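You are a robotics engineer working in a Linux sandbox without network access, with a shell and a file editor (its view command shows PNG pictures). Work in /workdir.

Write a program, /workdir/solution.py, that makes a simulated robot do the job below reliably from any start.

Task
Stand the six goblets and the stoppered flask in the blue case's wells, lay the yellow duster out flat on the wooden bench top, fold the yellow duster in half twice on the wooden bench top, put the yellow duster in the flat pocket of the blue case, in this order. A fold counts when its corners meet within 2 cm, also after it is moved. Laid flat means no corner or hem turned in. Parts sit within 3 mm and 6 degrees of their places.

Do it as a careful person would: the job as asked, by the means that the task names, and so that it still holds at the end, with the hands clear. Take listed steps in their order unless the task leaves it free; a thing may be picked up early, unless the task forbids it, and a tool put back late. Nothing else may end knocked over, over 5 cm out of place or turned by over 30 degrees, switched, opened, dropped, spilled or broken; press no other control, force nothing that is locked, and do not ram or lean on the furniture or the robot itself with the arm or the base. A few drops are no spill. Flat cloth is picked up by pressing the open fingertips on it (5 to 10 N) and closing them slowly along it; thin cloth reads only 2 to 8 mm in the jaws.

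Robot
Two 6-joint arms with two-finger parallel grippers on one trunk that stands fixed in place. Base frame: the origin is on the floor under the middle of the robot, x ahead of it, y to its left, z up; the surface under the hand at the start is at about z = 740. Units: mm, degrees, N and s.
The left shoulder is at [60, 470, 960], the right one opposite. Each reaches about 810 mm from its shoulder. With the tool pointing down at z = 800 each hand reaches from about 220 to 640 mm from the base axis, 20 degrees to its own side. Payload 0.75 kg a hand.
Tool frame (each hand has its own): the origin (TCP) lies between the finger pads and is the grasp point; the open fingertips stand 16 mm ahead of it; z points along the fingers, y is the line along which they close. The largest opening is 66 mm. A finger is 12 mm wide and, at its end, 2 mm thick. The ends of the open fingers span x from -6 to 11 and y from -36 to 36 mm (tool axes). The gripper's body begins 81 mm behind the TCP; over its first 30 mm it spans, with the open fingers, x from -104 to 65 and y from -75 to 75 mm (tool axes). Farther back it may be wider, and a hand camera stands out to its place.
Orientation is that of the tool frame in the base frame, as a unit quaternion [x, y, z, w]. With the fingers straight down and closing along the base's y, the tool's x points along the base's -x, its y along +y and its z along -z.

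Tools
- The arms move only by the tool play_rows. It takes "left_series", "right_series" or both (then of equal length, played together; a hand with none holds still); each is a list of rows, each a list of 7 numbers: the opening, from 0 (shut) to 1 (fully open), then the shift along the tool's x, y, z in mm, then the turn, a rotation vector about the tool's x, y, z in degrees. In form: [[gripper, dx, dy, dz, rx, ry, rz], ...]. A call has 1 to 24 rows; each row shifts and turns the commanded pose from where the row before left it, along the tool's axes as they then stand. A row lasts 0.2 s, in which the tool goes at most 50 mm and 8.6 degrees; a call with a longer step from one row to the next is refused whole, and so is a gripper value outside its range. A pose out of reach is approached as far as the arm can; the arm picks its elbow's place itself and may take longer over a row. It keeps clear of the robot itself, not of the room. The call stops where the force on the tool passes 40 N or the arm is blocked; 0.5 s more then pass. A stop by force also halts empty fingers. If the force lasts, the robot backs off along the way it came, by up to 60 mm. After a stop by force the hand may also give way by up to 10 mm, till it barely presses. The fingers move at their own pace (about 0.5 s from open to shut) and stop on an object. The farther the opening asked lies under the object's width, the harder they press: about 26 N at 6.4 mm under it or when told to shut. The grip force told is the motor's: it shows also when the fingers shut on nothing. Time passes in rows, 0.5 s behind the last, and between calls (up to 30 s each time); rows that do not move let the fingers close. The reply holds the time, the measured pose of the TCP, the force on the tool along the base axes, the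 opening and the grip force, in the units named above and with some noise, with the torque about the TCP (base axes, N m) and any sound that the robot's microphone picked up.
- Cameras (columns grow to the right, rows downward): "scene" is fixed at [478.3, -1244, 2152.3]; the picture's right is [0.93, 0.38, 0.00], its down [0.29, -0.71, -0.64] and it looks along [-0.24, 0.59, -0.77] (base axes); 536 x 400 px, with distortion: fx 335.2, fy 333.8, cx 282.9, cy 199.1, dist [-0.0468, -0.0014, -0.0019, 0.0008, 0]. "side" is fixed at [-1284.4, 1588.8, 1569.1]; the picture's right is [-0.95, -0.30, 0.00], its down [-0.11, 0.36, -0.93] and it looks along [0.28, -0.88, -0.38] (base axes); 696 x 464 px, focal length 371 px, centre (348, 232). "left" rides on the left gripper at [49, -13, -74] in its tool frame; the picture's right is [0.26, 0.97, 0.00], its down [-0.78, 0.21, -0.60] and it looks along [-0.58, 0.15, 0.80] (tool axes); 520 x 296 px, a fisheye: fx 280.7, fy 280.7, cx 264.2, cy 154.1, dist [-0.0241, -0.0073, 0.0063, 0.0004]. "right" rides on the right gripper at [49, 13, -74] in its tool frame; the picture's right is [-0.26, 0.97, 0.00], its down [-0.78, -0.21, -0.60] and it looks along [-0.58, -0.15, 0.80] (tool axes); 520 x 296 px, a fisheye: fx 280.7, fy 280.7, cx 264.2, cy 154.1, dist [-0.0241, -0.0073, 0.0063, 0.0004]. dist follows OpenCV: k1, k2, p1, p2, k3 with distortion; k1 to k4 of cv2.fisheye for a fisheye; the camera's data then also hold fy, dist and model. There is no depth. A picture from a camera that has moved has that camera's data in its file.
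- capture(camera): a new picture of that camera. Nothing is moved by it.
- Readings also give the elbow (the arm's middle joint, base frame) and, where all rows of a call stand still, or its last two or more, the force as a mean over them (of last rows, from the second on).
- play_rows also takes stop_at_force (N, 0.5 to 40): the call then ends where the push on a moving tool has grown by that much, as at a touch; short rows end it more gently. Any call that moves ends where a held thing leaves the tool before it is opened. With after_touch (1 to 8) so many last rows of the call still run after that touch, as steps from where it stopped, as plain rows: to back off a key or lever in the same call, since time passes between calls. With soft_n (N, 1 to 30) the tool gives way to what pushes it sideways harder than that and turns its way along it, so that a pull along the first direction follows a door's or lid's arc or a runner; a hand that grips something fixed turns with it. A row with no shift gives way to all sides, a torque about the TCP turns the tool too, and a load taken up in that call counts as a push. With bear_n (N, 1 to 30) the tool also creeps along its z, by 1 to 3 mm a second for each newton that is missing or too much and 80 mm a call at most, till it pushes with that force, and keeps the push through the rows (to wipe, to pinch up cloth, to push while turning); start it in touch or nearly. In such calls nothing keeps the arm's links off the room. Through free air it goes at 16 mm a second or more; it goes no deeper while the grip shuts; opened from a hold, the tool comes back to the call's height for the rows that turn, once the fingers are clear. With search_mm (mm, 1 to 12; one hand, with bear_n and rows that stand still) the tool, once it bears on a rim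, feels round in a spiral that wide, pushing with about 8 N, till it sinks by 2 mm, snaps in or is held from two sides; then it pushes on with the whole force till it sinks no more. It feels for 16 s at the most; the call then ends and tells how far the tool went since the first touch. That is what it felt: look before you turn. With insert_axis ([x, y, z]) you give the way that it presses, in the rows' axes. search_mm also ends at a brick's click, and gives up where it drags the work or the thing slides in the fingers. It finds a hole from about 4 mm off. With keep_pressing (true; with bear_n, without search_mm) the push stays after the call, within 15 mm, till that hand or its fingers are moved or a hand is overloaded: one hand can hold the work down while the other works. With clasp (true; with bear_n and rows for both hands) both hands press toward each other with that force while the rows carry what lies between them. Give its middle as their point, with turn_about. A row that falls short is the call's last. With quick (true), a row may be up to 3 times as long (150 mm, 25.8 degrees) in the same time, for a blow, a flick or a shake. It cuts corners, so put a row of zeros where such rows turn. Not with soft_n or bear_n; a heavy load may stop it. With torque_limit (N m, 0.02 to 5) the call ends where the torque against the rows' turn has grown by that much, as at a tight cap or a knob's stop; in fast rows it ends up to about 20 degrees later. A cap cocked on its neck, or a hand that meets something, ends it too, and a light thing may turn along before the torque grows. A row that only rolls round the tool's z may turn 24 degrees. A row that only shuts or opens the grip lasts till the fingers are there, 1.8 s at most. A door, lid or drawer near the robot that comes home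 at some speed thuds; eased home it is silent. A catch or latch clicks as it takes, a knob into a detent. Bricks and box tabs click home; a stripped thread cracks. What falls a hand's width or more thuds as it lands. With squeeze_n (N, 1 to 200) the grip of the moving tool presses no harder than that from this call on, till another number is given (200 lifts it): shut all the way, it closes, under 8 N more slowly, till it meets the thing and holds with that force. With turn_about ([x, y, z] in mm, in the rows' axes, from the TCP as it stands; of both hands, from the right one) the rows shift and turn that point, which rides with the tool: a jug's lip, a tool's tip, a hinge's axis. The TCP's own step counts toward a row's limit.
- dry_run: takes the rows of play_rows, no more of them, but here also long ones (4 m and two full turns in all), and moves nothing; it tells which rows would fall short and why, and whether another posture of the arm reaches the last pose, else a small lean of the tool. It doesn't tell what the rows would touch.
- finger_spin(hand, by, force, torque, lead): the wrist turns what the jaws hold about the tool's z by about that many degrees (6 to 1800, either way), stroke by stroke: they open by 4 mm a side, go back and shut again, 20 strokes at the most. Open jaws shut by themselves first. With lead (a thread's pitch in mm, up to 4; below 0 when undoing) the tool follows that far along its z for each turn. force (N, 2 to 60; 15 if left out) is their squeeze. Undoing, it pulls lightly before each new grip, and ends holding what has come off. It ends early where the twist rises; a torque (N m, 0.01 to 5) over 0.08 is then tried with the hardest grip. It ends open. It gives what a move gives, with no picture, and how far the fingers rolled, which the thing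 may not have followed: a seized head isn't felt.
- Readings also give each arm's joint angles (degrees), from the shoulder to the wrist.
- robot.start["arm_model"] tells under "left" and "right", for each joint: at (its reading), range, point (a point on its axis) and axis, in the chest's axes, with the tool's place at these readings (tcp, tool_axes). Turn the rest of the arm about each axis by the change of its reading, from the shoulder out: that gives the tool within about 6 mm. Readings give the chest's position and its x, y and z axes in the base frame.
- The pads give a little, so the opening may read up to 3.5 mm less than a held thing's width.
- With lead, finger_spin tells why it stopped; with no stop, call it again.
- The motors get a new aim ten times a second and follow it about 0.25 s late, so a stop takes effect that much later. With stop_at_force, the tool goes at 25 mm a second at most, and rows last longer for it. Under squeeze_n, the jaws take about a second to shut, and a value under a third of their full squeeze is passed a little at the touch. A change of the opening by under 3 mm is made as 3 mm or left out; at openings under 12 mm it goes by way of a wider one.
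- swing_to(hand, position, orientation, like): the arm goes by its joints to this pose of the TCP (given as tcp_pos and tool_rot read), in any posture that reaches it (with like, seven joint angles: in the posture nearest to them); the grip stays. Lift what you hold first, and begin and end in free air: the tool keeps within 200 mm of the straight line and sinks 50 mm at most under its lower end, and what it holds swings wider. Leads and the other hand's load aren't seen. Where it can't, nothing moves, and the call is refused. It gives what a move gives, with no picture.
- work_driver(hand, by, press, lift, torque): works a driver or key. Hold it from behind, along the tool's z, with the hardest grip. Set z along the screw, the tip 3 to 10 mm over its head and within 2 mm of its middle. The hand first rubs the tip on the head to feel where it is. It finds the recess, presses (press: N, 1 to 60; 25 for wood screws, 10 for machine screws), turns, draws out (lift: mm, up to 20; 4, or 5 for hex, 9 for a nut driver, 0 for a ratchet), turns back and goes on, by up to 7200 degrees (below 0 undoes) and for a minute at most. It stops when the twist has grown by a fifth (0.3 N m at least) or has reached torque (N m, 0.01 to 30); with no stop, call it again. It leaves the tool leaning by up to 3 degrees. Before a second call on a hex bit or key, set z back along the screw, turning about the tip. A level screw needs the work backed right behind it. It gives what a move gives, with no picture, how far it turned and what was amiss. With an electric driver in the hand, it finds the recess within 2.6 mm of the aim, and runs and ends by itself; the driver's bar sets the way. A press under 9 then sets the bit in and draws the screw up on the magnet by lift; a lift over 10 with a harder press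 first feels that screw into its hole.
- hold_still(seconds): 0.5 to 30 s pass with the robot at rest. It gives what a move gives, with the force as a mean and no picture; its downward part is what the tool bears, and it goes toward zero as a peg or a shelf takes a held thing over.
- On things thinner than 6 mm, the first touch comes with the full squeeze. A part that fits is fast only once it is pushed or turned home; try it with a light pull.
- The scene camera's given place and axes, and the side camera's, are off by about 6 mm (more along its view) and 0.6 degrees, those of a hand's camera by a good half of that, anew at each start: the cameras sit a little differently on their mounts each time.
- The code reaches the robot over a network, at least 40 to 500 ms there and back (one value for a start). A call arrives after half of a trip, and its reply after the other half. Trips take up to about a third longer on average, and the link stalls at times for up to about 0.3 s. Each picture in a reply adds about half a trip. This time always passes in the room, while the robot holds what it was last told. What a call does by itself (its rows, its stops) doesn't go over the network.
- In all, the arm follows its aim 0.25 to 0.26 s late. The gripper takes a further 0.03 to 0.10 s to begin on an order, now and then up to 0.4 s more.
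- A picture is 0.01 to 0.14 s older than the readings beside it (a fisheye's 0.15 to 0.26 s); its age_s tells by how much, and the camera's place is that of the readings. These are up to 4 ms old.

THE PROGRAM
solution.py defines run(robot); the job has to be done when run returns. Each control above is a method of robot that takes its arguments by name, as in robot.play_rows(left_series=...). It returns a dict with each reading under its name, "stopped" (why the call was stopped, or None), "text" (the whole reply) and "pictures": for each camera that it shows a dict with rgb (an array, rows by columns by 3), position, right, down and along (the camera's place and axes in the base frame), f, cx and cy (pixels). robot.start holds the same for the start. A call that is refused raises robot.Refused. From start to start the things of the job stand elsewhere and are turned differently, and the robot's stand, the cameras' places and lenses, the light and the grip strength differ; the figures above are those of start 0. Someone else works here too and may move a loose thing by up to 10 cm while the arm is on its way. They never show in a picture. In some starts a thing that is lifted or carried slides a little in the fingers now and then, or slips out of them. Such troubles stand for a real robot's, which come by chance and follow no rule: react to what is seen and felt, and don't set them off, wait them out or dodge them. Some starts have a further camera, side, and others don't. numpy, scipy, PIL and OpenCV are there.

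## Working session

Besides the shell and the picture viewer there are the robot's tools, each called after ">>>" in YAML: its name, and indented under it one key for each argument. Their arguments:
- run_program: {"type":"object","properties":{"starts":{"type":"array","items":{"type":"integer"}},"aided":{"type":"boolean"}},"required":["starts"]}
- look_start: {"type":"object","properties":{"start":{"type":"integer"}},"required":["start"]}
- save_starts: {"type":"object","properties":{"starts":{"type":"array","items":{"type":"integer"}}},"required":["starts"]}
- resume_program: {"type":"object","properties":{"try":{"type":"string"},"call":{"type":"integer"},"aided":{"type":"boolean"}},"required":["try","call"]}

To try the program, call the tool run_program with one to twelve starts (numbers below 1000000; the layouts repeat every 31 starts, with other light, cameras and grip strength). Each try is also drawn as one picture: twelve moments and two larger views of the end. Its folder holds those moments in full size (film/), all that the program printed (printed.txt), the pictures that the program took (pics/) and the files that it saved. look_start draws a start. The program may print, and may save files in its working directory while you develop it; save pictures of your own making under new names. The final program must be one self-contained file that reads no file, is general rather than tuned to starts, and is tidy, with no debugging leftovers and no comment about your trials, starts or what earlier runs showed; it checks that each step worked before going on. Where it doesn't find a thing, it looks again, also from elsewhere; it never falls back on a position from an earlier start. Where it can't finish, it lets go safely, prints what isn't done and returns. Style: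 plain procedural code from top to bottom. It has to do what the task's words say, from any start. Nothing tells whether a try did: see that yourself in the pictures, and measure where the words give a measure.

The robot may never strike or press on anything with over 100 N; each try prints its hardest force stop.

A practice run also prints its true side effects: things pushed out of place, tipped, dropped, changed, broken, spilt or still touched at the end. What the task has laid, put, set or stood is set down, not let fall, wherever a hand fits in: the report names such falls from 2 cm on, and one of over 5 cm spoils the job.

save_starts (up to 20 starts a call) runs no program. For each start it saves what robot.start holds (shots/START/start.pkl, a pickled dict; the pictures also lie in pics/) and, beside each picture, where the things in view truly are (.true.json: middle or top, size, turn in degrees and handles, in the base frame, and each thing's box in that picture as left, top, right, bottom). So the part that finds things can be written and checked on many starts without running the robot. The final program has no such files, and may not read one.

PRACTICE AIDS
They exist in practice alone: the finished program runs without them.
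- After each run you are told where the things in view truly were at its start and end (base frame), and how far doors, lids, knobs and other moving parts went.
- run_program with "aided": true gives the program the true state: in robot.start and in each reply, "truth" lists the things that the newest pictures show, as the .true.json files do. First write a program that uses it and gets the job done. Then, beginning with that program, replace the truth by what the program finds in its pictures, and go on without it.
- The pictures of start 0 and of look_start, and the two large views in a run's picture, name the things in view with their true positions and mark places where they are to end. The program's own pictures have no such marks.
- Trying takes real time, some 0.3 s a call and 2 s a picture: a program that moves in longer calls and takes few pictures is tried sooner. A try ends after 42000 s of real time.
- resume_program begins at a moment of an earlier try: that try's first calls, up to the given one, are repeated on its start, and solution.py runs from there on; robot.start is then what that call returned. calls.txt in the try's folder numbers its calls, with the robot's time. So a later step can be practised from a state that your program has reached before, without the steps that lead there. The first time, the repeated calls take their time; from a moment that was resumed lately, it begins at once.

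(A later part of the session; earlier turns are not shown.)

```bash
cd /workdir && cat src/f_fold.py src/f_pack.py
```

```text
# ---------------------------------------------------------------- folding

# As LAYING, for cloth that hangs doubled.
HALF_LAYING = np.array([(0, 138), (24, 114), (60, 86), (104, 48), (130, 18), (144, 8)])
GAIN = 6.5                       # the far half comes to lie on top, and reaches so much farther there
OVERHANG = 25.0                  # of the duster over the bench's end, for a clamp on both its faces


def resurvey(points, share):
    """Map the duster again; it has to cover about this share of its full size."""
    shape = survey(points)
    if shape is None or not 0.86 * share < shape["area"] / DUSTER ** 2 < 1.17 * share:
        raise Trouble("the duster does not lie as it should")
    return shape


def lengthwise(frame):
    """The heading of the frame's near and far sides."""
    return heading(frame[3] + frame[2] - frame[0] - frame[1])


def middle_pinch(hand, spot, inward):
    """A pinch just inside a side hem, with its pleat across that hem; None if out of reach."""
    poses = (pinch_pose(hand, spot + inset * inward, heading(inward) + off)
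             for off, inset in product((0, -5, 5, -10, 10), (14, 22, 30, 9)))
    return next((T for T in poses if T is not None), None)


def hems_beside(hand, inward):
    """How far the near and the far hem lie from a hand's fingertips, by its own camera; nan where it cannot tell."""
    view, reaches = snap(hand), []
    view["tag"] = "hems"; view["dots"] = []  #DEV
    score, (r, g, _) = yellowness_on_bench(view), np.moveaxis(cv2.blur(view["image"], (3, 3)), -1, 0)
    score[(r < 85) | (score < 1) & (r < 1.1 * g)] = np.nan       # neither cloth nor wood
    ahead, aside = np.meshgrid(np.arange(-6, 150, 3.0), np.arange(50, 190.0), indexing="ij")
    for side in (-1, 1):
        outward = toward(heading(inward) + 90 * side * SIDE[hand])
        grid = np.r_[tip_of(hand)[:2], BENCH + 1] + ahead[..., None] * np.r_[inward, 0] + aside[..., None] * outward
        seen = sample(score, project(view, grid), np.nan)
        edge = (seen[:, :-6] > 1) & (seen[:, 3:-3] < 1) & (seen[:, 6:] < 1) & (grid[:, :-6, 0] > BENCH_EDGE)
        along, off = ahead[edge.any(1), 0], (aside[:, :-6] * edge).max(1)[edge.any(1)] + 0.5
        view["dots"] += list(np.r_[tip_of(hand)[:2], BENCH + 1] + along[:, None] * np.r_[inward, 0] + off[:, None] * outward)  #DEV
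        near = np.abs(off - np.percentile((aside * (seen > 1)).max(1), 90)) < 12
        if np.sum(near) < 8:
            reaches.append(np.nan)
            continue
        slope = np.polyfit(along[near], off[near], 1)[0] * min(np.ptp(along[near]) / 120, 1) ** 2
        reaches.append(np.median((off - slope * along)[near]))
        dev_print("  hem", side, np.sum(near), "from", along[near].min(), "to", along[near].max(), "slope", round(np.degrees(slope), 1), "at", round(reaches[-1], 1))  #DEV
    dev_hems(hand, inward, reaches)  #DEV
    return np.array(reaches)


def aim_at_middle(hand, T, inward, size, extra):
    """Look from just above the pinch T, and shift it till the far half is `extra` longer than the near one."""
    go(hand, raised(hand, T, 150), grip=FULL)
    go(hand, raised(hand, T, 85), rest=2)
    near, far = hems_beside(hand, inward)
    forward, tip = toward(heading(inward) + 90 * SIDE[hand])[:2], carry(T, FINGERTIP)[:2]
    shift = far - ((size if np.isnan(near) else near + far) + extra) / 2 + (tip_of(hand)[:2] - tip) @ forward
    dev_print("aim", hand, "shift", round(shift, 1), "extra", round(extra, 1), "size", round(size), round(near + far, 1))  #DEV
    poses = (pinch_pose(hand, tip + np.clip(np.nan_to_num(shift), -16, 16) * forward, stance(T)[3] + off) for off in (0, -5, -10))
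    return next((P for P in poses if P is not None), None)


def folding_place(yaw):
    """Where the flat duster's middle is to lie for the right hand to reach the middle of its right hem."""
    y = board_side() + 56
    for x in range(395, 295, -5):
        if pinch_pose("right", (x + 18, y), yaw) is not None:
            return np.array([x, y]) + 122 * toward(yaw)[:2]
    raise Trouble("the right hand cannot reach the bench beside the case")


def take_middles(shape):
    """Slide the flat duster to where both hands reach it, and pinch the middles of its side hems.

    Returns how far its far hem lies to the left of its near one."""
    yaw = 86
    goal = folding_place(yaw)
    for _ in range(8):
        frame = frame_of(shape)
        frame = np.roll(frame, -int(np.argmin([abs(wrapped(heading(frame[k - 1] - frame[k]) - yaw)) for k in range(4)])), 0)
        whole = frame[[0, 3], 0].min() > BENCH_EDGE - 5
        size, ahead = sides_of(frame)[[0, 2]].mean() if whole else DUSTER - 3, unit(frame[1] + frame[2] - frame[0] - frame[3])
        leftward = unit(frame[2] - frame[1] + whole * (frame[3] - frame[0]))
        skew, poses = DUSTER * ahead @ leftward, {}
        for hand, corner in (("right", frame[1]), ("left", frame[2])):
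            poses[hand] = middle_pinch(hand, corner - (size - GAIN) / 2 * ahead, -SIDE[hand] * leftward)
        dev_print("frame", frame.round().tolist(), "goal", goal.round(), "skew", round(skew, 1)); dev_report("")  #DEV
        for hand in ("right", "left"):
            if all(T is not None for T in poses.values()):
                extra = 0.45 * SIDE[hand] * skew - GAIN - WORLD["excess"][hand]
                poses[hand] = aim_at_middle(hand, poses[hand], -SIDE[hand] * leftward, size, extra)
        if all(T is not None for T in poses.values()):
            press_on("right", poses["right"])        # so that the other pinch does not shift the cloth under it
            if not (pinch("left", poses["left"]) and gather("right", poses["right"])):
                raise Trouble("a pinch missed")
            dev_now("pinched")  #DEV
            return skew
        slide(shape, goal - frame.mean(0), yaw - lengthwise(frame))
        shape = resurvey(box_round(goal, 330), 0.95)
    raise Trouble("the flat duster could not be slid within both hands' reach")


def check_halves(skew, slack):
    """Lift the pinched duster like a tent and see whether its corners would meet; if not, set it down again.

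    Returns how far to the left the upper half would come to lie."""
    start = {hand: tool(hand) for hand in ARM}
    forward = np.array([max(335 - min(tip_of(hand)[0] for hand in ARM), 0), 0, 0])
    lead({hand: [raised(hand, shifted(T, forward), height) for height in (20, 40)] for hand, T in start.items()}, speed=12, rest=3)
    dev_now("tent")  #DEV
    leftward = unit((tip_of("left") - tip_of("right"))[:2])
    excess = {hand: np.diff(hems_beside(hand, -SIDE[hand] * leftward))[0] + GAIN for hand in ARM}
    skew += 0.55 * np.nan_to_num(excess["right"] - excess["left"])
    dev_print("TENT excess", {h: round(e, 1) for h, e in excess.items()}, "along", round(skew, 1))  #DEV
    if any(np.hypot(more, skew) > 13 + slack for more in excess.values()) or DEV.get("undo"):
        for hand, more in excess.items():
            WORLD["excess"][hand] = np.clip(WORLD["excess"][hand] + 0.5 * np.nan_to_num(more), -10, 10)
        ahead = np.array([leftward[1], -leftward[0], 0])
        lead({hand: [shifted(T, forward + 4 * UP - 38 * ahead)] for hand, T in start.items()}, speed=12)
        middle = (tip_of("left") + tip_of("right"))[:2] / 2
        let_go(list(ARM))
        park("right")
        drag(middle + 85 * ahead[:2], 130 * ahead[:2], across=True)
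        raise Trouble("its halves came out unequal")
    return skew


def first_fold(shape, slack):
    """Lift the duster by its middle line till both halves hang together, and lay them down."""
    skew = check_halves(take_middles(shape), slack)
    lead({hand: [raised(hand, tool(hand), 110)] for hand in ARM}, speed=14)
    span, drift = length(tip_of("left") - tip_of("right")), np.clip(4 * skew, 0, 36)
    sweep([(436, 170, drift)], span - 5)
    span = stretch() - 10
    dev_print("skew", round(skew, 1), "drift", round(drift)); dev_now("hanging"); dev_mark("fold1up")  #DEV
    # Drawn down a little sideways, the upper half comes to lie that way on the lower one.
    sweep([(436 - ahead, height, drift * (1 - ahead / HALF_LAYING[-1, 0])) for ahead, height in HALF_LAYING], span, speed=14)
    let_go(list(ARM))
    park("right")
    strip = resurvey(box_round((360, board_side() + 180), 300), 0.5)
    dev_folded("FOLD1", strip); dev_mark("fold1")  #DEV
    if np.any(sides_of(frame_of(strip)) > np.tile([DUSTER / 2 + 6, DUSTER + 14], 2) + slack):
        raise Trouble("the corners do not meet after the first fold")
    return strip


def bench_end():
    """How far to the left the bench reaches: there the colour of its wood ends."""
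    for y in (520, 620, 420) if "bench end" not in WORLD else ():
        go("left", overhead(box_round((420, y), 300), 90), grip=FULL, rest=2)
        view = snap("left")
        r, _, b = np.moveaxis(view["image"] + 8, -1, 0)
        warmth = np.where(ARM["left"]["fingers"] | grown(yellowness(view) > 0.6, 3), np.nan, np.log(r / b))
        warmth = sample(warmth.astype(np.float32), project(view, level_grid(280, 520, y - 150, y + 250, BENCH, 1.0)), np.nan)
        steps = np.ma.masked_invalid(cv2.blur(warmth[:, :-8] - warmth[:, 8:], (5, 1)))
        step = np.where(steps.count(0) > 60, np.ma.median(steps, 0).filled(0), 0)
        dev_print("bench end", y - 146 + step.argmax(), step.max(), view["T"][:3, 3].round(), "board says", carry(WORLD["board"], [-45, 727, 0])[1])  #DEV
        if step.max() > 0.1 and steps.count(0)[max(step.argmax() - 6, 0):step.argmax() + 7].min() > 60:
            WORLD["bench end"] = y - 146.0 + step.argmax()
            break
    if "bench end" not in WORLD:
        raise Trouble("the bench's left end was not found")
    return WORLD["bench end"]


def sloping(spot, height, lean, yaw=0.0):
    """The left hand's pose with its fingers leaning to the left (or right) and closing in that plane."""
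    R = turn(2, yaw) @ turn(0, lean) @ aimed(0)
    return pose(np.array([spot[0], spot[1], BENCH + height]) - R @ FINGERTIP, R)


def from_outside(spot, height, yaw=0.0):
    """The left hand's pose for reaching in over the bench's end, as level as the arm can hold it."""
    poses = [sloping(spot, height, -lean, yaw) for lean in range(56, 30, -4)]
    return next((T for T in poses if reachable("left", shifted(T, (0, 45, 0)))), poses[-1])


def felt_end():
    """Where the left fingertips meet the bench's end; the camera may see it some millimetres off."""
    if "felt end" not in WORLD:
        T = from_outside((390, bench_end() + 16), -14)
        go("left", shifted(T, (0, 20, 90)), grip=0)
        move("left", T, speed=20)
        play({"left": still_rows("left", 14)}, bear_n=2, insert_axis=(-T[1, :3]).tolist())
        WORLD["felt end"] = np.clip(tip_of("left")[1] - 1, bench_end() - 12, bench_end() + 12)
        dev_print("felt", tip_of("left").round(1), "seen", bench_end(), ARM["left"]["force"])  #DEV
        trace("left", line(tool("left"), T) + line(T, shifted(T, (0, 20, 90))))
    return WORLD["felt end"]


def slide_to_end(shape, share, size):
    """Draw the folded duster, `size` long, along the bench till its left side sticks out over the bench's end."""
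    for _ in range(8):
        frame = frame_of(shape)
        along = toward(lengthwise(frame))[:2]
        if frame[:, 1].max() > bench_end():      # what droops looks shorter than it is
            frame[2:] += (size - (frame[2:].mean(0) - frame[:2].mean(0)) @ along) * along
        end = frame[2:].mean(0)
        shift, swivel = np.array([np.clip(end[0], 345, 395), bench_end() + OVERHANG]) - end, 90 - lengthwise(frame)
        dev_print("to end", shift.round(), round(swivel), "size", round(size))  #DEV
        if -5 < shift[1] < 5 and abs(swivel) < 5 and abs(shift[0]) < 15:
            return frame
        if shift[1] > 150:
            shift = shift * min(1, 170 / length(shift), (shift[1] - 40) / shift[1])
        arm = -58 * along if shift[1] > 0 else -(size - 40) * along
        drag(end + arm, shift + turn(2, swivel)[:2, :2] @ arm - arm, swivel, across=True)
        shape = resurvey(frame + shift, share)
    raise Trouble("the folded duster could not be slid to the bench's end")


def clamp_end(shape, share, inset):
    """Slide the folded duster to the bench's end, and clamp what sticks out `inset` from its far corner.

    The lower finger comes up under the cloth, which may droop, and stays there while the jaws shut."""
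    size = min(sides_of(frame_of(shape))[[1, 3]].mean(), DUSTER if share > 0.3 else DUSTER / 2 + 8)
    end = felt_end()
    for _ in range(3):
        frame = slide_to_end(shape, share, size)
        dev_folded("at end", shape, frame); WORLD["frame"] = frame; dev_mark("atend%d" % round(1 / share))  #DEV
        yaw, outward = lengthwise(frame) - 90, toward(lengthwise(frame))
        spot = frame[2] + inset * unit(frame[3] - frame[2])
        T = from_outside(spot + (end + 2 - spot[1]) * outward[:2], 1, yaw)
        widths, upper = np.linspace(FULL, 0, 8), T[:3, 1] * np.sign(T[2, 1])
        closing = [shifted(T, width / 2 * upper) for width in widths]
        low = shifted(closing[0], 1.5 * outward + (12 - FULL * upper[2]) * UP)
        before = shifted(low, 55 * outward + 12 * UP)
        go("left", shifted(before, 110 * UP), grip=FULL)
        trace("left", line(tool("left"), before) + line(before, low, 14) + line(low, closing[0], 12), rest=1)
        trace("left", closing, grips=widths, rest=3)
        if holds_cloth("left"):
            dev_print("clamp tip", tip_of("left").round(1), ARM["left"]["width"], ARM["left"]["force"], stance(T).round()); dev_now("clamped")  #DEV
            return frame, stance(T)[4]
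        unclamp()
        shape = resurvey(frame, share)
    raise Trouble("the clamp at the bench's end missed")


def unclamp():
    set_grip("left", 16)
    T = tool("left")
    trace("left", line(T, shifted(T, -45 * T[:3, 2]), 9))
    lead({"left": [raised("left", tool("left"), 60)]})


def second_fold(strip, slack):
    """Clamp one end of the strip and carry it over to the other end."""
    frame, lean = clamp_end(strip, 0.5, 52)
    yaw, tip = lengthwise(frame) - 90, tip_of("left")[:2]
    way = -toward(yaw + 90)[:2]
    reach = (frame[1:3].mean(0) - tip) @ way - 3.5
    lead({"left": [sloping(tip + reach * (1 - np.cos(a)) * way, 4 + 4 * a / np.pi + 0.88 * reach * np.sin(a) ** 1.4,
                           (50 + lean) * a / np.pi - lean, yaw) for a in np.linspace(0, np.pi, 29)[1:]]}, speed=30, rest=1)
    unclamp()
    square = resurvey(box_round(frame.mean(0) + 70 * way, 190), 0.25)
    dev_folded("FOLD2", square); dev_mark("fold2")  #DEV
    if sides_of(frame_of(square)).max() > DUSTER / 2 + 14 + slack:
        raise Trouble("the corners do not meet after the second fold")
    return square


# ---------------------------------------------------------------- into the pocket

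# The way of the clamp beside the corners, from the pocket's middle. Its last stroke draws out a lengthwise pleat.
INTO_POCKET = [(-16, -66, 122), (-12, -50, 102), (-5, -18, 72), (3, 15, 42), (8, 36, 18), (12, 44, 9), (37, 45, 9)]


def turn_square(square):
    """Turn the folded duster by a quarter, pressing near its corners, so that its hems face the bench's end."""
    frame = frame_of(square)
    spot = frame[1] + 58 * unit(frame.mean(0) - frame[1])
    goal = np.array([405, min(spot[1] + 170, bench_end() - 55)])
    if not drag(spot, goal - spot, 180 - lengthwise(frame), opening=44, across=True):
        raise Trouble("the folded duster is out of reach")
    square = resurvey(box_round(goal - 30, 190), 0.25)
    dev_folded("turned", square)  #DEV
    return square


def over_pocket(x, y, height):
    """The left hand's pose over a place in the pocket, leaning as far as the reach needs."""
    spot = carry(WORLD["case"], POCKET_MIDDLE + (x, y, 0))
    for lean in range(20, 80, 2):
        T = sloping(spot, POCKET - BENCH + height, -lean, heading(WORLD["case"][:3, 0]))
        if reachable("left", shifted(T, 10 * toward(bearing("left", spot)))):
            return T
    return None


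def look_into_pocket():
    go("left", overhead(box_round(carry(WORLD["case"], POCKET_MIDDLE), 200), 135), grip=FULL, rest=2)
    view = snap("left")
    refind_case(view)
    return shape_from(bench_map(view, POCKET + 4))


def carry_to_pocket(square):
    """Clamp all layers of the square beside their corners, and bring it to the pocket."""
    look_into_pocket()
    clamp_end(turn_square(square), 0.25, 38)
    lay_in_pocket()


def lay_in_pocket():
    """Lift the clamped square and draw it down into the pocket from the right to the left."""
    tip = tip_of("left")[:2]
    lead({"left": [sloping(tip - (0, back), height, lean) for back, height, lean in ((10, 60, -30), (50, 150, -20), (110, 210, -20))]}, speed=14)
    lead({"left": [over_pocket(-10, -55, 190)]}, speed=22, rest=5)
    lead({"left": [over_pocket(*station) for station in INTO_POCKET]}, speed=12, rest=1)
    unclamp()


def in_pocket(slack):
    """Look whether the duster lies wholly in the pocket, with its layers still on one another."""
    shape = look_into_pocket()
    dev_shape(shape, None, "glance"); dev_folded("PACKED", shape); dev_mark("packed")  #DEV
    dev_print("room", shape and np.r_[POCKET_SIZE / 2 + pocket_places(shape["outline"]).min(0), POCKET_SIZE / 2 - pocket_places(shape["outline"]).max(0)].round())  #DEV
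    return (shape is not None and shape["area"] > 0.19 * DUSTER ** 2 and sides_of(frame_of(shape)).max() < DUSTER / 2 + 17 + slack
            and np.all(np.abs(pocket_places(shape["outline"])) < POCKET_SIZE / 2 + 3))


def see_to_duster():
    """Lay the duster out, fold it twice and put it in the pocket; after a mishap, begin again."""
    WORLD["rods"] = [(carry(WORLD["case"], (x, y, POCKET)), carry(WORLD["case"], (x, y, 885 if radius > 20 else 830)), radius + 3)
                     for x, y, radius in WELLS]
    park("right")
    for attempt in range(20):
        try:
            shape = iron(find_duster())
            if shape is None:
                continue
            if not lies_flat(shape, min(2 + 0.4 * attempt, 6)):
                dev_print("SPREAD"); dev_budget()  #DEV
                spread(shape, attempt)
                continue
            dev_report("FLAT"); dev_mark("flat")  #DEV
            slack = 0.3 * attempt
            carry_to_pocket(second_fold(first_fold(shape, slack), slack))
            if in_pocket(slack):
                return
        except Trouble as trouble:
            print("The duster is begun again: %s." % trouble)
            dev_print("MISHAP", trouble); dev_now("mishap")  #DEV
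            put_duster_down()
    raise Trouble("the duster has been begun too often")
```

```bash
cd /workdir && cat src/e_cloth.py src/f_flat.py
```

```text
# ---------------------------------------------------------------- handling the duster

DUSTER = 278.0                   # length of its sides
PINCH_OPENING = 36.0
POCKET_MIDDLE = np.array([-60.5, 0.0, POCKET])       # in the case's frame
POCKET_SIZE = np.array([181.0, 192.0])


def tip_of(hand):
    return carry(tool(hand), FINGERTIP)


def yaw_of(hand):
    return heading(tool(hand)[:2, 1]) - 90


def nearest_yaw(hand, spot, pleat):
    """Of the two yaws that make a pleat along `pleat`, the one that twists the wrist less."""
    ahead = bearing(hand, spot)
    return ahead + wrapped(2 * (pleat - ahead)) / 2


def tool_at(tip, yaw, tilt, roll=0.0):
    R = aimed(yaw, tilt) @ turn(2, roll)
    return pose(np.asarray(tip) - R @ FINGERTIP, R)


def rolled(T, angle):
    return None if T is None else T @ pose((0, 0, 0), turn(2, angle))


def stance(T):
    """A pose as the fingertips' place, its yaw, its tilt and its roll."""
    tilt = np.degrees(np.arccos(np.clip(-T[2, 2], -1, 1)))
    yaw = heading(T[:, 2]) if tilt > 20 else heading(T[:, 1]) - 90
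    return np.r_[carry(T, FINGERTIP), wrapped(yaw), tilt, heading(aimed(yaw, tilt).T @ T[:3, 0])]


def wheel(A, B):
    """Poses from A to B with the fingertips going straight, while yaw, tilt and roll each change evenly."""
    return [tool_at(s[:3], *s[3:]) for s in np.linspace(stance(A), stance(B), 25)[1:]]


def tips_at(hand, spot, height, yaw, tilt=0.0):
    """The pose with the fingertips `height` over a spot of the bench, tilted as far as the reach needs."""
    for t in np.arange(tilt, 91, 2.0):
        T = tool_at((spot[0], spot[1], BENCH + height), yaw, t)
        if reachable(hand, T) and reachable(hand, shifted(T, 8 * toward(bearing(hand, spot)))):
            return T
    return None


def leaning(hand, spot, height, yaw):
    """As tips_at, but leaning away from the shoulder whatever the yaw."""
    ahead = bearing(hand, spot)
    for lean in np.arange(0, 91, 2.0):
        T = tool_at((spot[0], spot[1], BENCH + height), ahead, lean, ahead - yaw)
        if reachable(hand, T) and reachable(hand, shifted(T, 8 * toward(ahead))):
            return T
    return None


def held_at(hand, spot, height, yaw, tilt=34.0):
    """The pose for holding cloth over a spot: at `height`, or as much higher as the case needs.

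    The right hand is tilted by at least `tilt`, which keeps its bracket from the left hand."""
    ahead = bearing(hand, spot)
    if hand == "right":
        slack = np.interp(length(np.asarray(spot) - shoulder(hand)[:2]), (660, 750), (28, 3)) * np.interp(height, (420, 600), (1, 0))
        yaw = np.clip(yaw, ahead - slack, ahead + slack)
    for more in range(0, 150, 5):
        T = tips_at(hand, spot, height + more, yaw, tilt) if hand == "right" else leaning(hand, spot, height + more, yaw)
        if T is not None and clearance(hand, T, 0) > 9:
            return T
    return None


def board_side():
    """How far to the left the board reaches."""
    return float(carry(WORLD["board"], [[-165, 107, 0], [165, 107, 0]])[:, 1].max())


def holds_cloth(hand):
    return ARM[hand]["grip"] == 0 and ARM[hand]["width"] > 0.7


def lead(tracks, speed=20.0, **options):
    """Lead the hands through their lists of poses in one smooth move, and check that they keep their hold."""
    paths, poses = {hand: [] for hand in tracks}, {hand: tool(hand) for hand in tracks}
    holders = [hand for hand in ARM if holds_cloth(hand)]
    for goals in zip(*tracks.values()):
        goals = dict(zip(tracks, goals))
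        if any(T is None or true_joints(hand, T, USUAL) is None for hand, T in goals.items()):
            raise Trouble("the duster is out of reach")
        n = max(len(line(poses[hand], T, speed)) for hand, T in goals.items())
        for hand, T in goals.items():
            q = paths[hand][-1] if paths[hand] else ARM[hand]["q"]
            paths[hand] += (joint_path(hand, line(poses[hand], T, n=n), q)
                            or list(np.linspace(q, true_joints(hand, T, q), n + 1)[1:]))
        poses = goals
    why = follow(paths, **options)
    if holders and (why or not all(map(holds_cloth, holders))):
        raise Trouble(why or "the duster slipped out")


def pocket_places(points):
    """Places as they lie from the pocket's middle, along the case's axes."""
    return (points - carry(WORLD["case"], POCKET_MIDDLE)[:2]) @ WORLD["case"][:2, :2]


def pinch_pose(hand, spot, yaw):
    """The pose for a pinch, on the bench or in the pocket, if the arm reaches it and keeps clear there."""
    packed = np.all(np.abs(pocket_places(spot)) < POCKET_SIZE / 2)
    T = tips_at(hand, spot, POCKET + 8 - BENCH if packed else 4, yaw)
    if T is None or T[2, 2] > -0.7 or clearance(hand, shifted(T, (4 if packed else -4) * UP), PINCH_OPENING) < 7:
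        return None
    return T


def downward(T, force):
    return dict(bear_n=force, insert_axis=(T[:3, :3].T @ -UP).tolist())


def press_on(hand, T):
    """Set the open fingertips on the cloth and keep them pressing there."""
    far = length(tool(hand)[:2, 3] - T[:2, 3]) > 60
    if (far and go(hand, raised(hand, T, np.clip(tool(hand)[2, 3] - T[2, 3], 60, 170)), grip=PINCH_OPENING)
            or go(hand, raised(hand, T, 40), grip=PINCH_OPENING) or move(hand, T, speed=14)):
        raise Trouble("the way to the duster is not free")
    play({hand: still_rows(hand, 6)}, keep_pressing=True, **downward(T, 6))
    dev_print("pinch", hand, carry(T, FINGERTIP).round(), "yaw", round(yaw_of(hand)), "tilt", round(np.degrees(np.arccos(-T[2, 2]))), "down", gap(tool(hand), T).round(1), ARM[hand]["force"])  #DEV


def gather(hand, T):
    """Close the pressing fingertips along the cloth and lift a little. Tells whether they hold it."""
    for _ in range(3):
        widths = np.r_[np.arange(ARM[hand]["width"] - 4, 0, -4), 0, 0, 0]
        if not play({hand: [[w / FULL, 0.05 * (-1) ** k, 0, 0, 0, 0, 0] for k, w in enumerate(widths)]}, **downward(T, 6)):
            break
    ARM[hand]["grip"] = 0.0
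    move(hand, raised(hand, T, 14), speed=12)
    anchor(hand)
    dev_print(" width", ARM[hand]["width"])  #DEV
    return holds_cloth(hand)


def pinch(hand, T):
    press_on(hand, T)
    return gather(hand, T)


def let_go(hands, rise=70.0):
    for hand in hands:
        ARM[hand]["grip"] = 30.0
    play({hand: still_rows(hand, 2) for hand in hands})
    lead({hand: [raised(hand, tool(hand), rise)] for hand in hands}, speed=18)


def drag(spot, shift, swivel=0.0, opening=56.0, across=False, back=0.0):
    """Press the left fingertips on the cloth and draw it along the bench, turning it by `swivel`, and then `back` from the robot."""
    yaw = nearest_yaw("left", spot, (90 if across else heading(shift)) - swivel / 2)
    T, end = pinch_pose("left", spot, yaw), pinch_pose("left", spot + shift, yaw + swivel)
    if T is None or end is None:
        return False
    go("left", raised("left", T, 45), grip=opening)
    move("left", T, speed=14)
    press = downward(T, 3)
    trace("left", [T] * 5 + line(T, end, n=int(min(max(length(shift) / 10, abs(swivel) / 4) + 1, 17))), rest=1, **press)
    dev_print("drag", np.round(spot), np.round(shift), round(swivel), "miss", gap(tool("left"), end).round(1), ARM["left"]["force"])  #DEV
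    miss = gap(end, tool("left")) * (1, 1, 0, 0, 0, 1)
    if length(miss[:2]) > 5:
        trace("left", line(tool("left"), nudged(tool("left"), 0.7 * miss), n=3), rest=1, **press)
        dev_print(" then", gap(tool("left"), end).round(1), ARM["left"]["force"])  #DEV
    if back:
        trace("left", line(tool("left"), shifted(tool("left"), (back, 0, 0)), n=int(back / 10) + 1), rest=1, **press)
    move("left", raised("left", tool("left"), 45), speed=16)
    anchor("left")
    return True


def slide(shape, shift, swivel):
    """Shift and turn the flat duster, pulling it where it follows by itself."""
    middle, way = shape["middle"], unit(shift)
    aside = np.clip(107 ** 2 * np.radians(swivel) / max(length(shift), 1), -85, 85) * np.array([way[1], -way[0]])
    for ahead, share in product((135, 110, 85, 65, 45, 25, 0), (1, 0.6, 0.2)):
        arm = ahead * way + share * aside
        moved = shift + turn(2, swivel)[:2, :2] @ arm - arm
        if (depth_in(shape, middle + arm) > 36 and min(0, moved[0]) + (middle + arm)[0] > BENCH_EDGE + 25
                and drag(middle + arm, moved, swivel)):
            return


def stretch():
    """Draw the left hand outward till the cloth between the hands is taut; returns the span."""
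    for _ in range(3):
        before = tip_of("left")
        outward = unit((before - tip_of("right")) * [1, 1, 0])
        play({"left": still_rows("left", 16)}, bear_n=2, insert_axis=(tool("left")[:3, :3].T @ outward).tolist())
        dev_print("stretch", (tip_of("left") - before).round(1), "span", round(length(tip_of("left") - tip_of("right"))), [(ARM[h]["width"], ARM[h]["force"]) for h in ARM])  #DEV
        if length(tip_of("left") - before) < 25:
            break
    span = length(tip_of("left") - tip_of("right"))
    lead({"left": [shifted(tool("left"), -12 * outward)]})
    anchor("left")
    return span


def clamp(hand):
    ARM[hand]["grip"] = 0.0
    play({hand: [[width / FULL, 0, 0, 0, 0, 0, 0] for width in (54, 42, 30, 18, 6, 0, 0) if width < ARM[hand]["width"]]})
    return holds_cloth(hand)


def free_middle():
    """The middle of the free part of the bench."""
    return np.array([420.0, board_side() + 225])


def point_down(hand):
    """Bring a hand, however its wrist is turned, to its own side of the free bench with the fingers slanting down."""
    spot = (320, board_side() + 30) if hand == "right" else (350, board_side() + 330)
    goal = held_at(hand, spot, 400, -90 * SIDE[hand])
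    for _ in range(3):
        anchor(hand)
        if not follow({hand: joint_path(hand, wheel(tool(hand), goal)) or joint_line(hand, true_joints(hand, goal, USUAL))}):
            return


def withdraw(hand):
    """Open a hand wherever it is, and take it up and aside."""
    set_grip(hand, 40 if tip_of(hand)[2] < RIM + 30 else FULL)
    if tool(hand)[2, 2] > 0:
        point_down(hand)
    elif tip_of(hand)[2] < 950:
        go(hand, raised(hand, tool(hand), 960 - tip_of(hand)[2]))
    park(hand)


def put_duster_down():
    """Whichever hand holds the duster lowers it onto the bench; both hands go clear."""
    holder = next((hand for hand in ARM if holds_cloth(hand)), "left")
    withdraw(OTHER[holder])
    x, y, z = tip_of(holder)
    if holds_cloth(holder) and (z > BENCH + 45 or y < board_side() or x < BENCH_EDGE + 30):
        if z < BENCH + 330:
            go(holder, raised(holder, tool(holder), BENCH + 330 - z))
        point_down(holder)
        stations = ((360, 250, 360), (420, 240, 200), (520, 220, 40)) if holder == "left" else ((290, 100, 360), (320, 90, 180), (370, 60, 50))
        for x, y, height in stations:
            go(holder, held_at(holder, (x, board_side() + y), height, -75 * SIDE[holder]))
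    withdraw(holder)


# ---------------------------------------------------------------- laying the duster out

# Where the hanging duster's lowest corner is to be for each hand to reach it from below.
CORNER_PLACE = {"left": np.array([380.0, -15.0, 1095.0]), "right": np.array([380.0, 80.0, 1110.0])}
FULL_DROP = 275.0                # of the lowest corner under the hand, at least, when that holds the opposite one
INSET = np.array([64.0, 32.0])   # of a pinch along and from a hem: nearer to the corner, its crease would curl that

# How far the hands are ahead of the lower hem, and how high, while hanging cloth comes to lie on the bench.
LAYING = np.array([(0, 258), (37, 226), (86, 188), (158, 122), (218, 58), (242, 30), (290, 22)])


def take_heap(shape, attempt):
    """Pinch the cloth well inside the place that stands out farthest; after a miss, nearer to its middle."""
    for count in range(4):
        way = shape["outline"][np.argmax(np.linalg.norm(shape["outline"] - shape["middle"], axis=1))] - shape["middle"]
        best = shape["middle"] + max(length(way) - 80 - 20 * count, 0) * unit(way)
        spots = map_points(np.argwhere(shape["patch"])[::53])
        spots = spots[np.argsort([length(spot - best) + 4 * max(26 - depth_in(shape, spot), 0) for spot in spots])]
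        poses = (pinch_pose("left", spot, nearest_yaw("left", spot, heading(way) + twist + 45 * attempt + 70 * count))
                 for spot, twist in product(spots[spots[:, 0] > BENCH_EDGE + 22], (0, 45, 90)))
        T = next((T for T in poses if T is not None), None)
        if T is None:
            raise Trouble("the duster lies out of reach")
        if pinch("left", T):
            return
        let_go(["left"])
        shape = find_duster()
    raise Trouble("the pinches missed")


def swing_paths(hand, T, q):
    """Paths that bring this hand from T, under the other one, to its side with the cloth between them; or None."""
    other, apart = OTHER[hand], tip_of(OTHER[hand]) - carry(T, FINGERTIP)
    span, y = length(apart) - 20, board_side() + 30
    lower = wheel(T, held_at(hand, (320, y) if hand == "right" else (350, y + span), 400, -90 * SIDE[hand]))
    yaws = (-50, np.interp(span, (200, 300), (0, -90))) if other == "left" else (60, 90)
    roll, upper = stance(tool(other))[5] if other == "right" else 0, []
    for P, k in zip(lower, np.linspace(0, 1, len(lower) + 1)[1:]):
        tip = carry(P, FINGERTIP) + span * unit((1 - k) * unit(apart) + k * SIDE[other] * np.array([0.1, 1, 0]))
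        held = held_at(other, tip[:2], min(tip[2], tip_of(other)[2]) - BENCH, np.interp(k, (0, 1), yaws))
        upper.append(rolled(held, (1 - k) * roll))
    paths = {hand: joint_path(hand, lower, q), other: None if any(P is None for P in upper) else joint_path(other, upper)}
    return None if None in paths.values() else paths


def facing(hand, hold, normal, asides, tilts):
    """Poses that come at a place of hanging cloth from below with a finger on each face, and how awkward each is."""
    for aside, tilt in product(asides, tilts):
        yaw = bearing(hand, hold) - SIDE[hand] * aside
        x, y, z = aimed(yaw, tilt).T @ normal
        for roll in {wrapped(2 * heading((y, -x))) / 2 + flip for flip in (0, 180, -180)}:
            if abs(roll) < 125:
                yield 40 * abs(z) - tilt / 2 + abs(roll) / 4 + abs(aside - 50) / 5, tool_at(hold, yaw, tilt, roll)


def corner_grips(hand, tip, hems):
    hold = tip + 28 * unit(unit(hems[0] + hems[1]) + 0.7 * UP)
    return [(cost, T, FULL) for cost, T in facing(hand, hold, unit(np.cross(*hems)), (40, 50, 60), range(150, 99, -10))]


def leeway(T, opening, sheet):
    """By how much fingers that come to T miss the cloth, with the part at their tips between them and the rest outside."""
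    x, y, z = np.moveaxis(carry(inverse(T), sheet.reshape(-1, 3)).reshape(sheet.shape) - FINGERTIP, -1, 0)
    own = np.abs(HEM - HEM[(x * x + y * y / 4 + z * z).min(0).argmin()]) < 45
    beside = np.maximum(np.maximum(0.44 * z - 6 - x, x - 6 + 0.25 * z), z)
    room = np.where(own, opening / 2 - np.abs(y), np.abs(y) - opening / 2 - np.clip(2 - 0.38 * z, 2, 27))
    return min(np.maximum(room, beside).min(), 18 - np.hypot(x, z + 10)[:, own].min(), 14)


def hem_grips(hand, tip, outlines, top):
    """Grips on one hem of the hanging duster, a hand's width from its lowest corner."""
    fits, grips = fit_cone(outlines, tip, top), []
    sheets = fits[:, None] + np.arange(0, 61, 12)[:, None, None] * unit(top - fits)[:, None]
    for k in np.flatnonzero((np.abs(HEM) > 65) & (np.abs(HEM) < 115)):
        hem, up = fits[0], unit(top - fits[0, k])
        normal, seen = unit(np.cross(hem[k + 1] - hem[k - 1], up)), min(backing(hem[k], outlines, tip), 3)
        for aside in (-6, 0, 6) if seen > 1 else ():
            poses = facing(hand, hem[k] + 27 * up + aside * normal, normal, (25, 40, 55, 70), range(160, 109, -10))
            for (cost, T), opening in product(poses, (36, 52)):
                room = np.mean([leeway(T, opening, sheet) for sheet in sheets])
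                if room > 2:
                    grips.append((cost / 8 - room - 3 * seen + abs(abs(HEM[k]) - 95) / 8, T, opening))
    return grips


def clamp_plan(hand, grips):
    """For the best of these grips that the arm can make: its opening, the way there, and the swing after it."""
    for _, T, opening in sorted(grips, key=lambda grip: grip[0]):
        before = shifted(T, -100 * T[:3, 2])
        path = joint_path(hand, wheel(tool(hand), before) + line(before, T, 14))
        if path and min(q[4] for q in path) > 15 and clearance(hand, before, FULL) > 20:
            swing = swing_paths(hand, T, path[-1])
            if swing:
                dev_print("clamp", hand, stance(T).round(), "cost", round(_, 1), "of", round(min(g[0] for g in grips), 1), "opening", opening); DEV["grip"] = T, opening  #DEV
                return opening, path, swing
    return None


def take_lowest(hand, by_corner, by_hem=False):
    """With the duster hanging from the other hand, clamp its lowest corner or a hem beside it, and bring the hands level.

    Tells whether the clamp is on a hem."""
    other, place = OTHER[hand], CORNER_PLACE[hand]
    top = place + (325 if by_corner else 260) * UP
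    lead({other: [raised(other, tool(other), max(BENCH + 380 - tip_of(other)[2], 0))]}, speed=28)
    for attempt in range(5):
        top[2], twist = min(top[2], 1440), (0, 30, -30)[attempt % 3]
        poses = (held_at(other, top[:2], top[2] - BENCH - lower, -50 * SIDE[other] + twist) for lower in range(0, 120, 15))
        T = next((T for T in poses if T is not None), None)
        lead({other: [rolled(T, 2 * twist if other == "right" else 0)]}, speed=25, rest=8)
        corner = lowest_corner(hand, tip_of(other), place[2], FULL_DROP if by_corner and attempt < 3 else 60)
        if not corner:
            top[2] += 40 * (-1) ** attempt
            continue
        tip, hems, outlines = corner
        by_hem = by_hem and attempt < 3
        plan = clamp_plan(hand, hem_grips(hand, tip, outlines, tip_of(other)) if by_hem else corner_grips(hand, tip, hems))
        if not plan:
            top += np.clip(place - tip, -60, 60)
            continue
        opening, way, swing = plan
        set_grip(hand, opening)
        if not follow({hand: way}, rest=2) and clamp(hand):
            dev_print("clamped", ARM[hand]["width"], "span", round(length(tip_of(other) - tip_of(hand))), "corners in tool", sorted(carry(inverse(tool(hand)), dev_now()).round().tolist(), key=length)[:2])  #DEV
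            if follow(swing) or not all(map(holds_cloth, ARM)):
                raise Trouble("the hands could not be brought level")
            return by_hem
        set_grip(hand, opening)
        follow({hand: way[::-1]})
    raise Trouble("the hanging duster's lowest corner was missed")


def trailing_corner(shape):
    """The right angle that fits the draped duster's near end: misfit, heading of its hem toward the right hand, and tip."""
    points = shape["outline"][~shape["doubtful"] & (shape["outline"][:, 0] > BENCH_EDGE + 6)]
    points, fits = points[np.linalg.norm(points - points[np.argmin(points @ toward(-15)[:2])], axis=1) < 110], []
    for angle in range(-93, -20, 3):
        local = points @ turn(2, angle)[:2, :2]
        fits.append(((local - local.min(0)).min(1).mean(), angle, turn(2, angle)[:2, :2] @ local.min(0)))
    return min(fits, key=lambda fit: fit[0])


def take_third_corner(span):
    """The duster hangs doubled between opposite corners: draw it onto the bench over the near edge, and move the left
    hand to the upper of the two corners that trail. Tells whether it holds there."""
    y = board_side() + 45
    stations = [(200, 300, 225, 300), (200, 150, 225, 150), (300, 135, 330, 125), (400, 60, 490, 45)]
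    lead({"right": [held_at("right", (x, y), height, 85) for x, height, _, _ in stations],
          "left": [held_at("left", (far, y + np.sqrt((span - 12) ** 2 - (far - x) ** 2)), height, -90) for x, _, far, height in stations]}, speed=22)
    dev_now("draped")  #DEV
    let_go(["left"], rise=110)
    for inset in (INSET, INSET + 14):
        shape = shape_from(glance(box_round((BENCH_EDGE + 80, y + 200), 170), twist=45))
        dev_shape(shape, None, "glance")  #DEV
        if shape is None or shape["doubtful"].mean() > 0.9:
            return False
        misfit, angle, tip = trailing_corner(shape)
        dev_print("apex", tip.round(), angle, "slack", round(misfit, 1)); dev_report("")  #DEV
        spot = tip + turn(2, angle)[:2, :2] @ inset
        T = pinch_pose("left", spot, angle)
        if misfit > 9 or T is None or depth_in(shape, spot) < 22 or spot[0] < BENCH_EDGE + 25 or hands_apart("left", T) < 20:
            return False
        if pinch("left", T):
            return True
        let_go(["left"], rise=110)
    return False


def held_line(span, x, height, aside=0.0):
    y = board_side() + np.interp(x, (300, 550), (55, 42)) + aside
    return {"right": held_at("right", (x, y), height, 88, 34 if span < 225 else 10),
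            "left": held_at("left", (x, y + span), height, -90)}


def sweep(stations, span, speed=20.0):
    """Lead the held hem through stations (x, height, and perhaps a shift to the left) in one smooth move."""
    lines = [held_line(span, *station) for station in stations]
    lead({hand: [poses[hand] for poses in lines] for hand in ARM}, speed)


def hang():
    """Lift the duster clear of the bench with both hands and draw it taut; returns the span."""
    span = length(tip_of("left") - tip_of("right")) - 15
    sweep([(340, 200), (340, 330)], span)
    return stretch()


def lay_flat():
    """Hang the duster by the two held corners and draw it down flat toward the robot."""
    span = length(tip_of("left") - tip_of("right"))
    start = next((x for x in range(540, 400, -4) if all(held_line(span, x, h)["right"] is not None for h in (300, 258))), 400)
    sweep([(start, 300)], span)
    play({hand: still_rows(hand, 4) for hand in ARM})
    sweep([(max(start - ahead, 225), height) for ahead, height in LAYING], span)
    let_go(list(ARM))


def spread(shape, attempt):
    """Hand over hand, get hold of two neighbouring corners, and lay the duster out by them.

    Held by a corner and by a hem beside the opposite one, it hangs doubled with a third corner standing out alone."""
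    take_heap(shape, attempt)
    take_lowest("right", False)
    for count in range(6):
        let_go(["left"], rise=40)
        park("left")
        dev_mark("corner")  #DEV
        if take_lowest("left", True, by_hem=count != 2):
            if take_third_corner(stretch()) and 0.58 * DUSTER < hang() < 0.9 * DUSTER:
                dev_now("hung")  #DEV
                lay_flat()
                return park("right")
        else:
            let_go(["right"], rise=40)
            park("right")
            take_lowest("right", True)
    raise Trouble("no two neighbouring corners were found")


def sides_of(frame):
    return np.linalg.norm(np.roll(frame, -1, 0) - frame, axis=1)


def dents_of(shape, frame):
    """How far the outline stays short of each corner of its frame."""
    return np.array([np.linalg.norm(shape["outline"] - corner, axis=1).min() for corner in frame])


def lies_flat(shape, slack=0.0):
    """Whether the outline is a full square, with no corner or hem missing."""
    frame = frame_of(shape)
    hollow = max(cv2.pointPolygonTest(frame.astype(np.float32), tuple(point), True) for point in shape["outline"][::4])
    dev_print("flat?", round(shape["area"]), "sides", sides_of(frame).round(), "dents", dents_of(shape, frame).round(1), "hollow", round(hollow, 1), "doubt", shape["doubtful"].sum())  #DEV
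    return (shape["area"] > 0.955 * DUSTER ** 2 - 150 * slack and sides_of(frame).min() > DUSTER - 11 - slack / 2
            and max(dents_of(shape, frame).max(), hollow) < 7.5 + slack)


def full_square(shape):
    """The square of the duster's size that holds its outline and touches most of it: its middle and its axes."""
    points, fits = shape["outline"][::3], []
    for angle in range(90):
        axes = turn(2, angle)[:2, :2]
        local = points @ axes
        for middle in product(*zip(local.min(0) + DUSTER / 2, local.max(0) - DUSTER / 2)):
            inside = DUSTER / 2 - np.abs(local - middle).max(1)
            fits.append((np.exp(-(inside / 3) ** 2).sum() - np.sum(inside < -8), axes @ middle, axes))
    return max(fits, key=lambda fit: fit[0])[1:]


def tuck_of(shape, count):
    """The middle of the duster's full square, the way from there to the largest part that is tucked under, its depth,
    and how far from the middle it ends."""
    middle, axes = full_square(shape)
    rim = box_round((0, 0), DUSTER) @ axes.T
    lack = np.array([max(-depth_in(shape, middle + point), 0) for point in rim])
    if lack.max() < 7:
        return middle, axes @ toward(90 * count + 45)[:2], 0, 0.68 * DUSTER
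    part = (np.linalg.norm(rim - rim[lack.argmax()], axis=1) < 190) & (lack > 0.3 * lack.max())
    folds = shape["outline"][cdist(middle + rim[part], shape["outline"]).argmin(1)] - middle
    way = unit(lack[part] @ (rim[part] - folds))
    dev_print("lack", round(lack.max()), "at", rim[lack.argmax()].round(), "way", round(heading(way)), "ends", round(np.min((2 * folds - rim[part]) @ way)))  #DEV
    return middle, way, lack.max(), np.min((2 * folds - rim[part]) @ way)


def scrape(shape, way, end):
    """Let what is turned in hang over the bench's near edge, and draw it back so that the edge unfolds it."""
    middle, axes = full_square(shape)
    home = np.array([BENCH_EDGE + 12 + np.max((shape["outline"] - middle) @ way), board_side() + 250])
    for _ in range(4):
        swivel = np.clip(wrapped(180 - heading(way)), -60, 60)
        if abs(swivel) < 20 and middle[0] < home[0] + 45:
            break
        slide(shape, home + (abs(swivel) > 59) * np.array([60, 0]) - middle, swivel)
        shape = survey(box_round(home, 340))
        if shape is None:
            return
        before, (middle, axes) = heading(axes[:, 0]), full_square(shape)
        way = turn(2, swivel + wrapped(4 * (heading(axes[:, 0]) - before - swivel)) / 4)[:2, :2] @ way
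    reach, held = DUSTER / 2 * np.abs(way @ axes).sum(), max(end - 82, -100)
    out = reach - held - 28
    back = max(out - np.interp(reach, (0.55 * DUSTER, 0.7 * DUSTER), (30, 100)), 30)     # what then hangs cannot pull the rest down
    spot, edge = middle + held * way, np.array([BENCH_EDGE + 28, np.clip(middle[1], home[1] - 40, home[1] + 120)])
    dev_print("scrape out", round(out), "back", round(back), "held", round(held))  #DEV
    if drag(spot, edge - spot, wrapped(180 - heading(way)), opening=44, back=back):
        dev_now("over the edge")  #DEV
        drag(edge + (back + held + reach / 2, 0), np.array([out - back + 30, 0]))


def iron(shape):
    """Draw the duster along the bench, away from whatever is tucked under, till it lies flat or gets no better."""
    areas, pulls = [], []
    while shape is not None and shape["area"] > 0.62 * DUSTER ** 2 and not lies_flat(shape, min(0.4 * len(areas), 2)):
        areas.append(shape["area"])
        if len(areas) > 14 or len(areas) > 7 and max(areas[-7:]) < max(areas[:-7]) + 400:
            break
        middle, way, depth, end = tuck_of(shape, len(areas))
        if end > -35 and sum(way @ pulled > 0.75 and areas[-1] < area + 1000 for pulled, area in pulls) > 1:
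            scrape(shape, way, end)
            pulls, middle = [], free_middle()
        else:
            stroke = -np.clip(2.2 * depth + 25, 70, 165) * way
            low = (BENCH_EDGE - 10, board_side() + 15) - shape["outline"].min(0)
            high = (680, board_side() + 570) - shape["outline"].max(0)
            shift = np.clip(stroke, low, high)
            if shift @ unit(stroke) < min(0.7 * length(stroke), 70):       # too near the bench's edge or the board
                shift = np.clip(-1.2 * stroke, low, high)
            pulls.append((way, areas[-1]))
            slide(shape, shift, 0)
            middle = middle + shift
        shape = survey(box_round(middle, 340))
        dev_report("ironed")  #DEV
    return shape


def find_duster():
    """Map the duster wherever it lies on the bench."""
    for offset in ((30, 0), (220, 50), (30, 250), (30, -280)):
        shape = survey(box_round(free_middle() + offset, 380))
        if shape is not None:
            return shape
    raise Trouble("the duster was not found on the bench")
```

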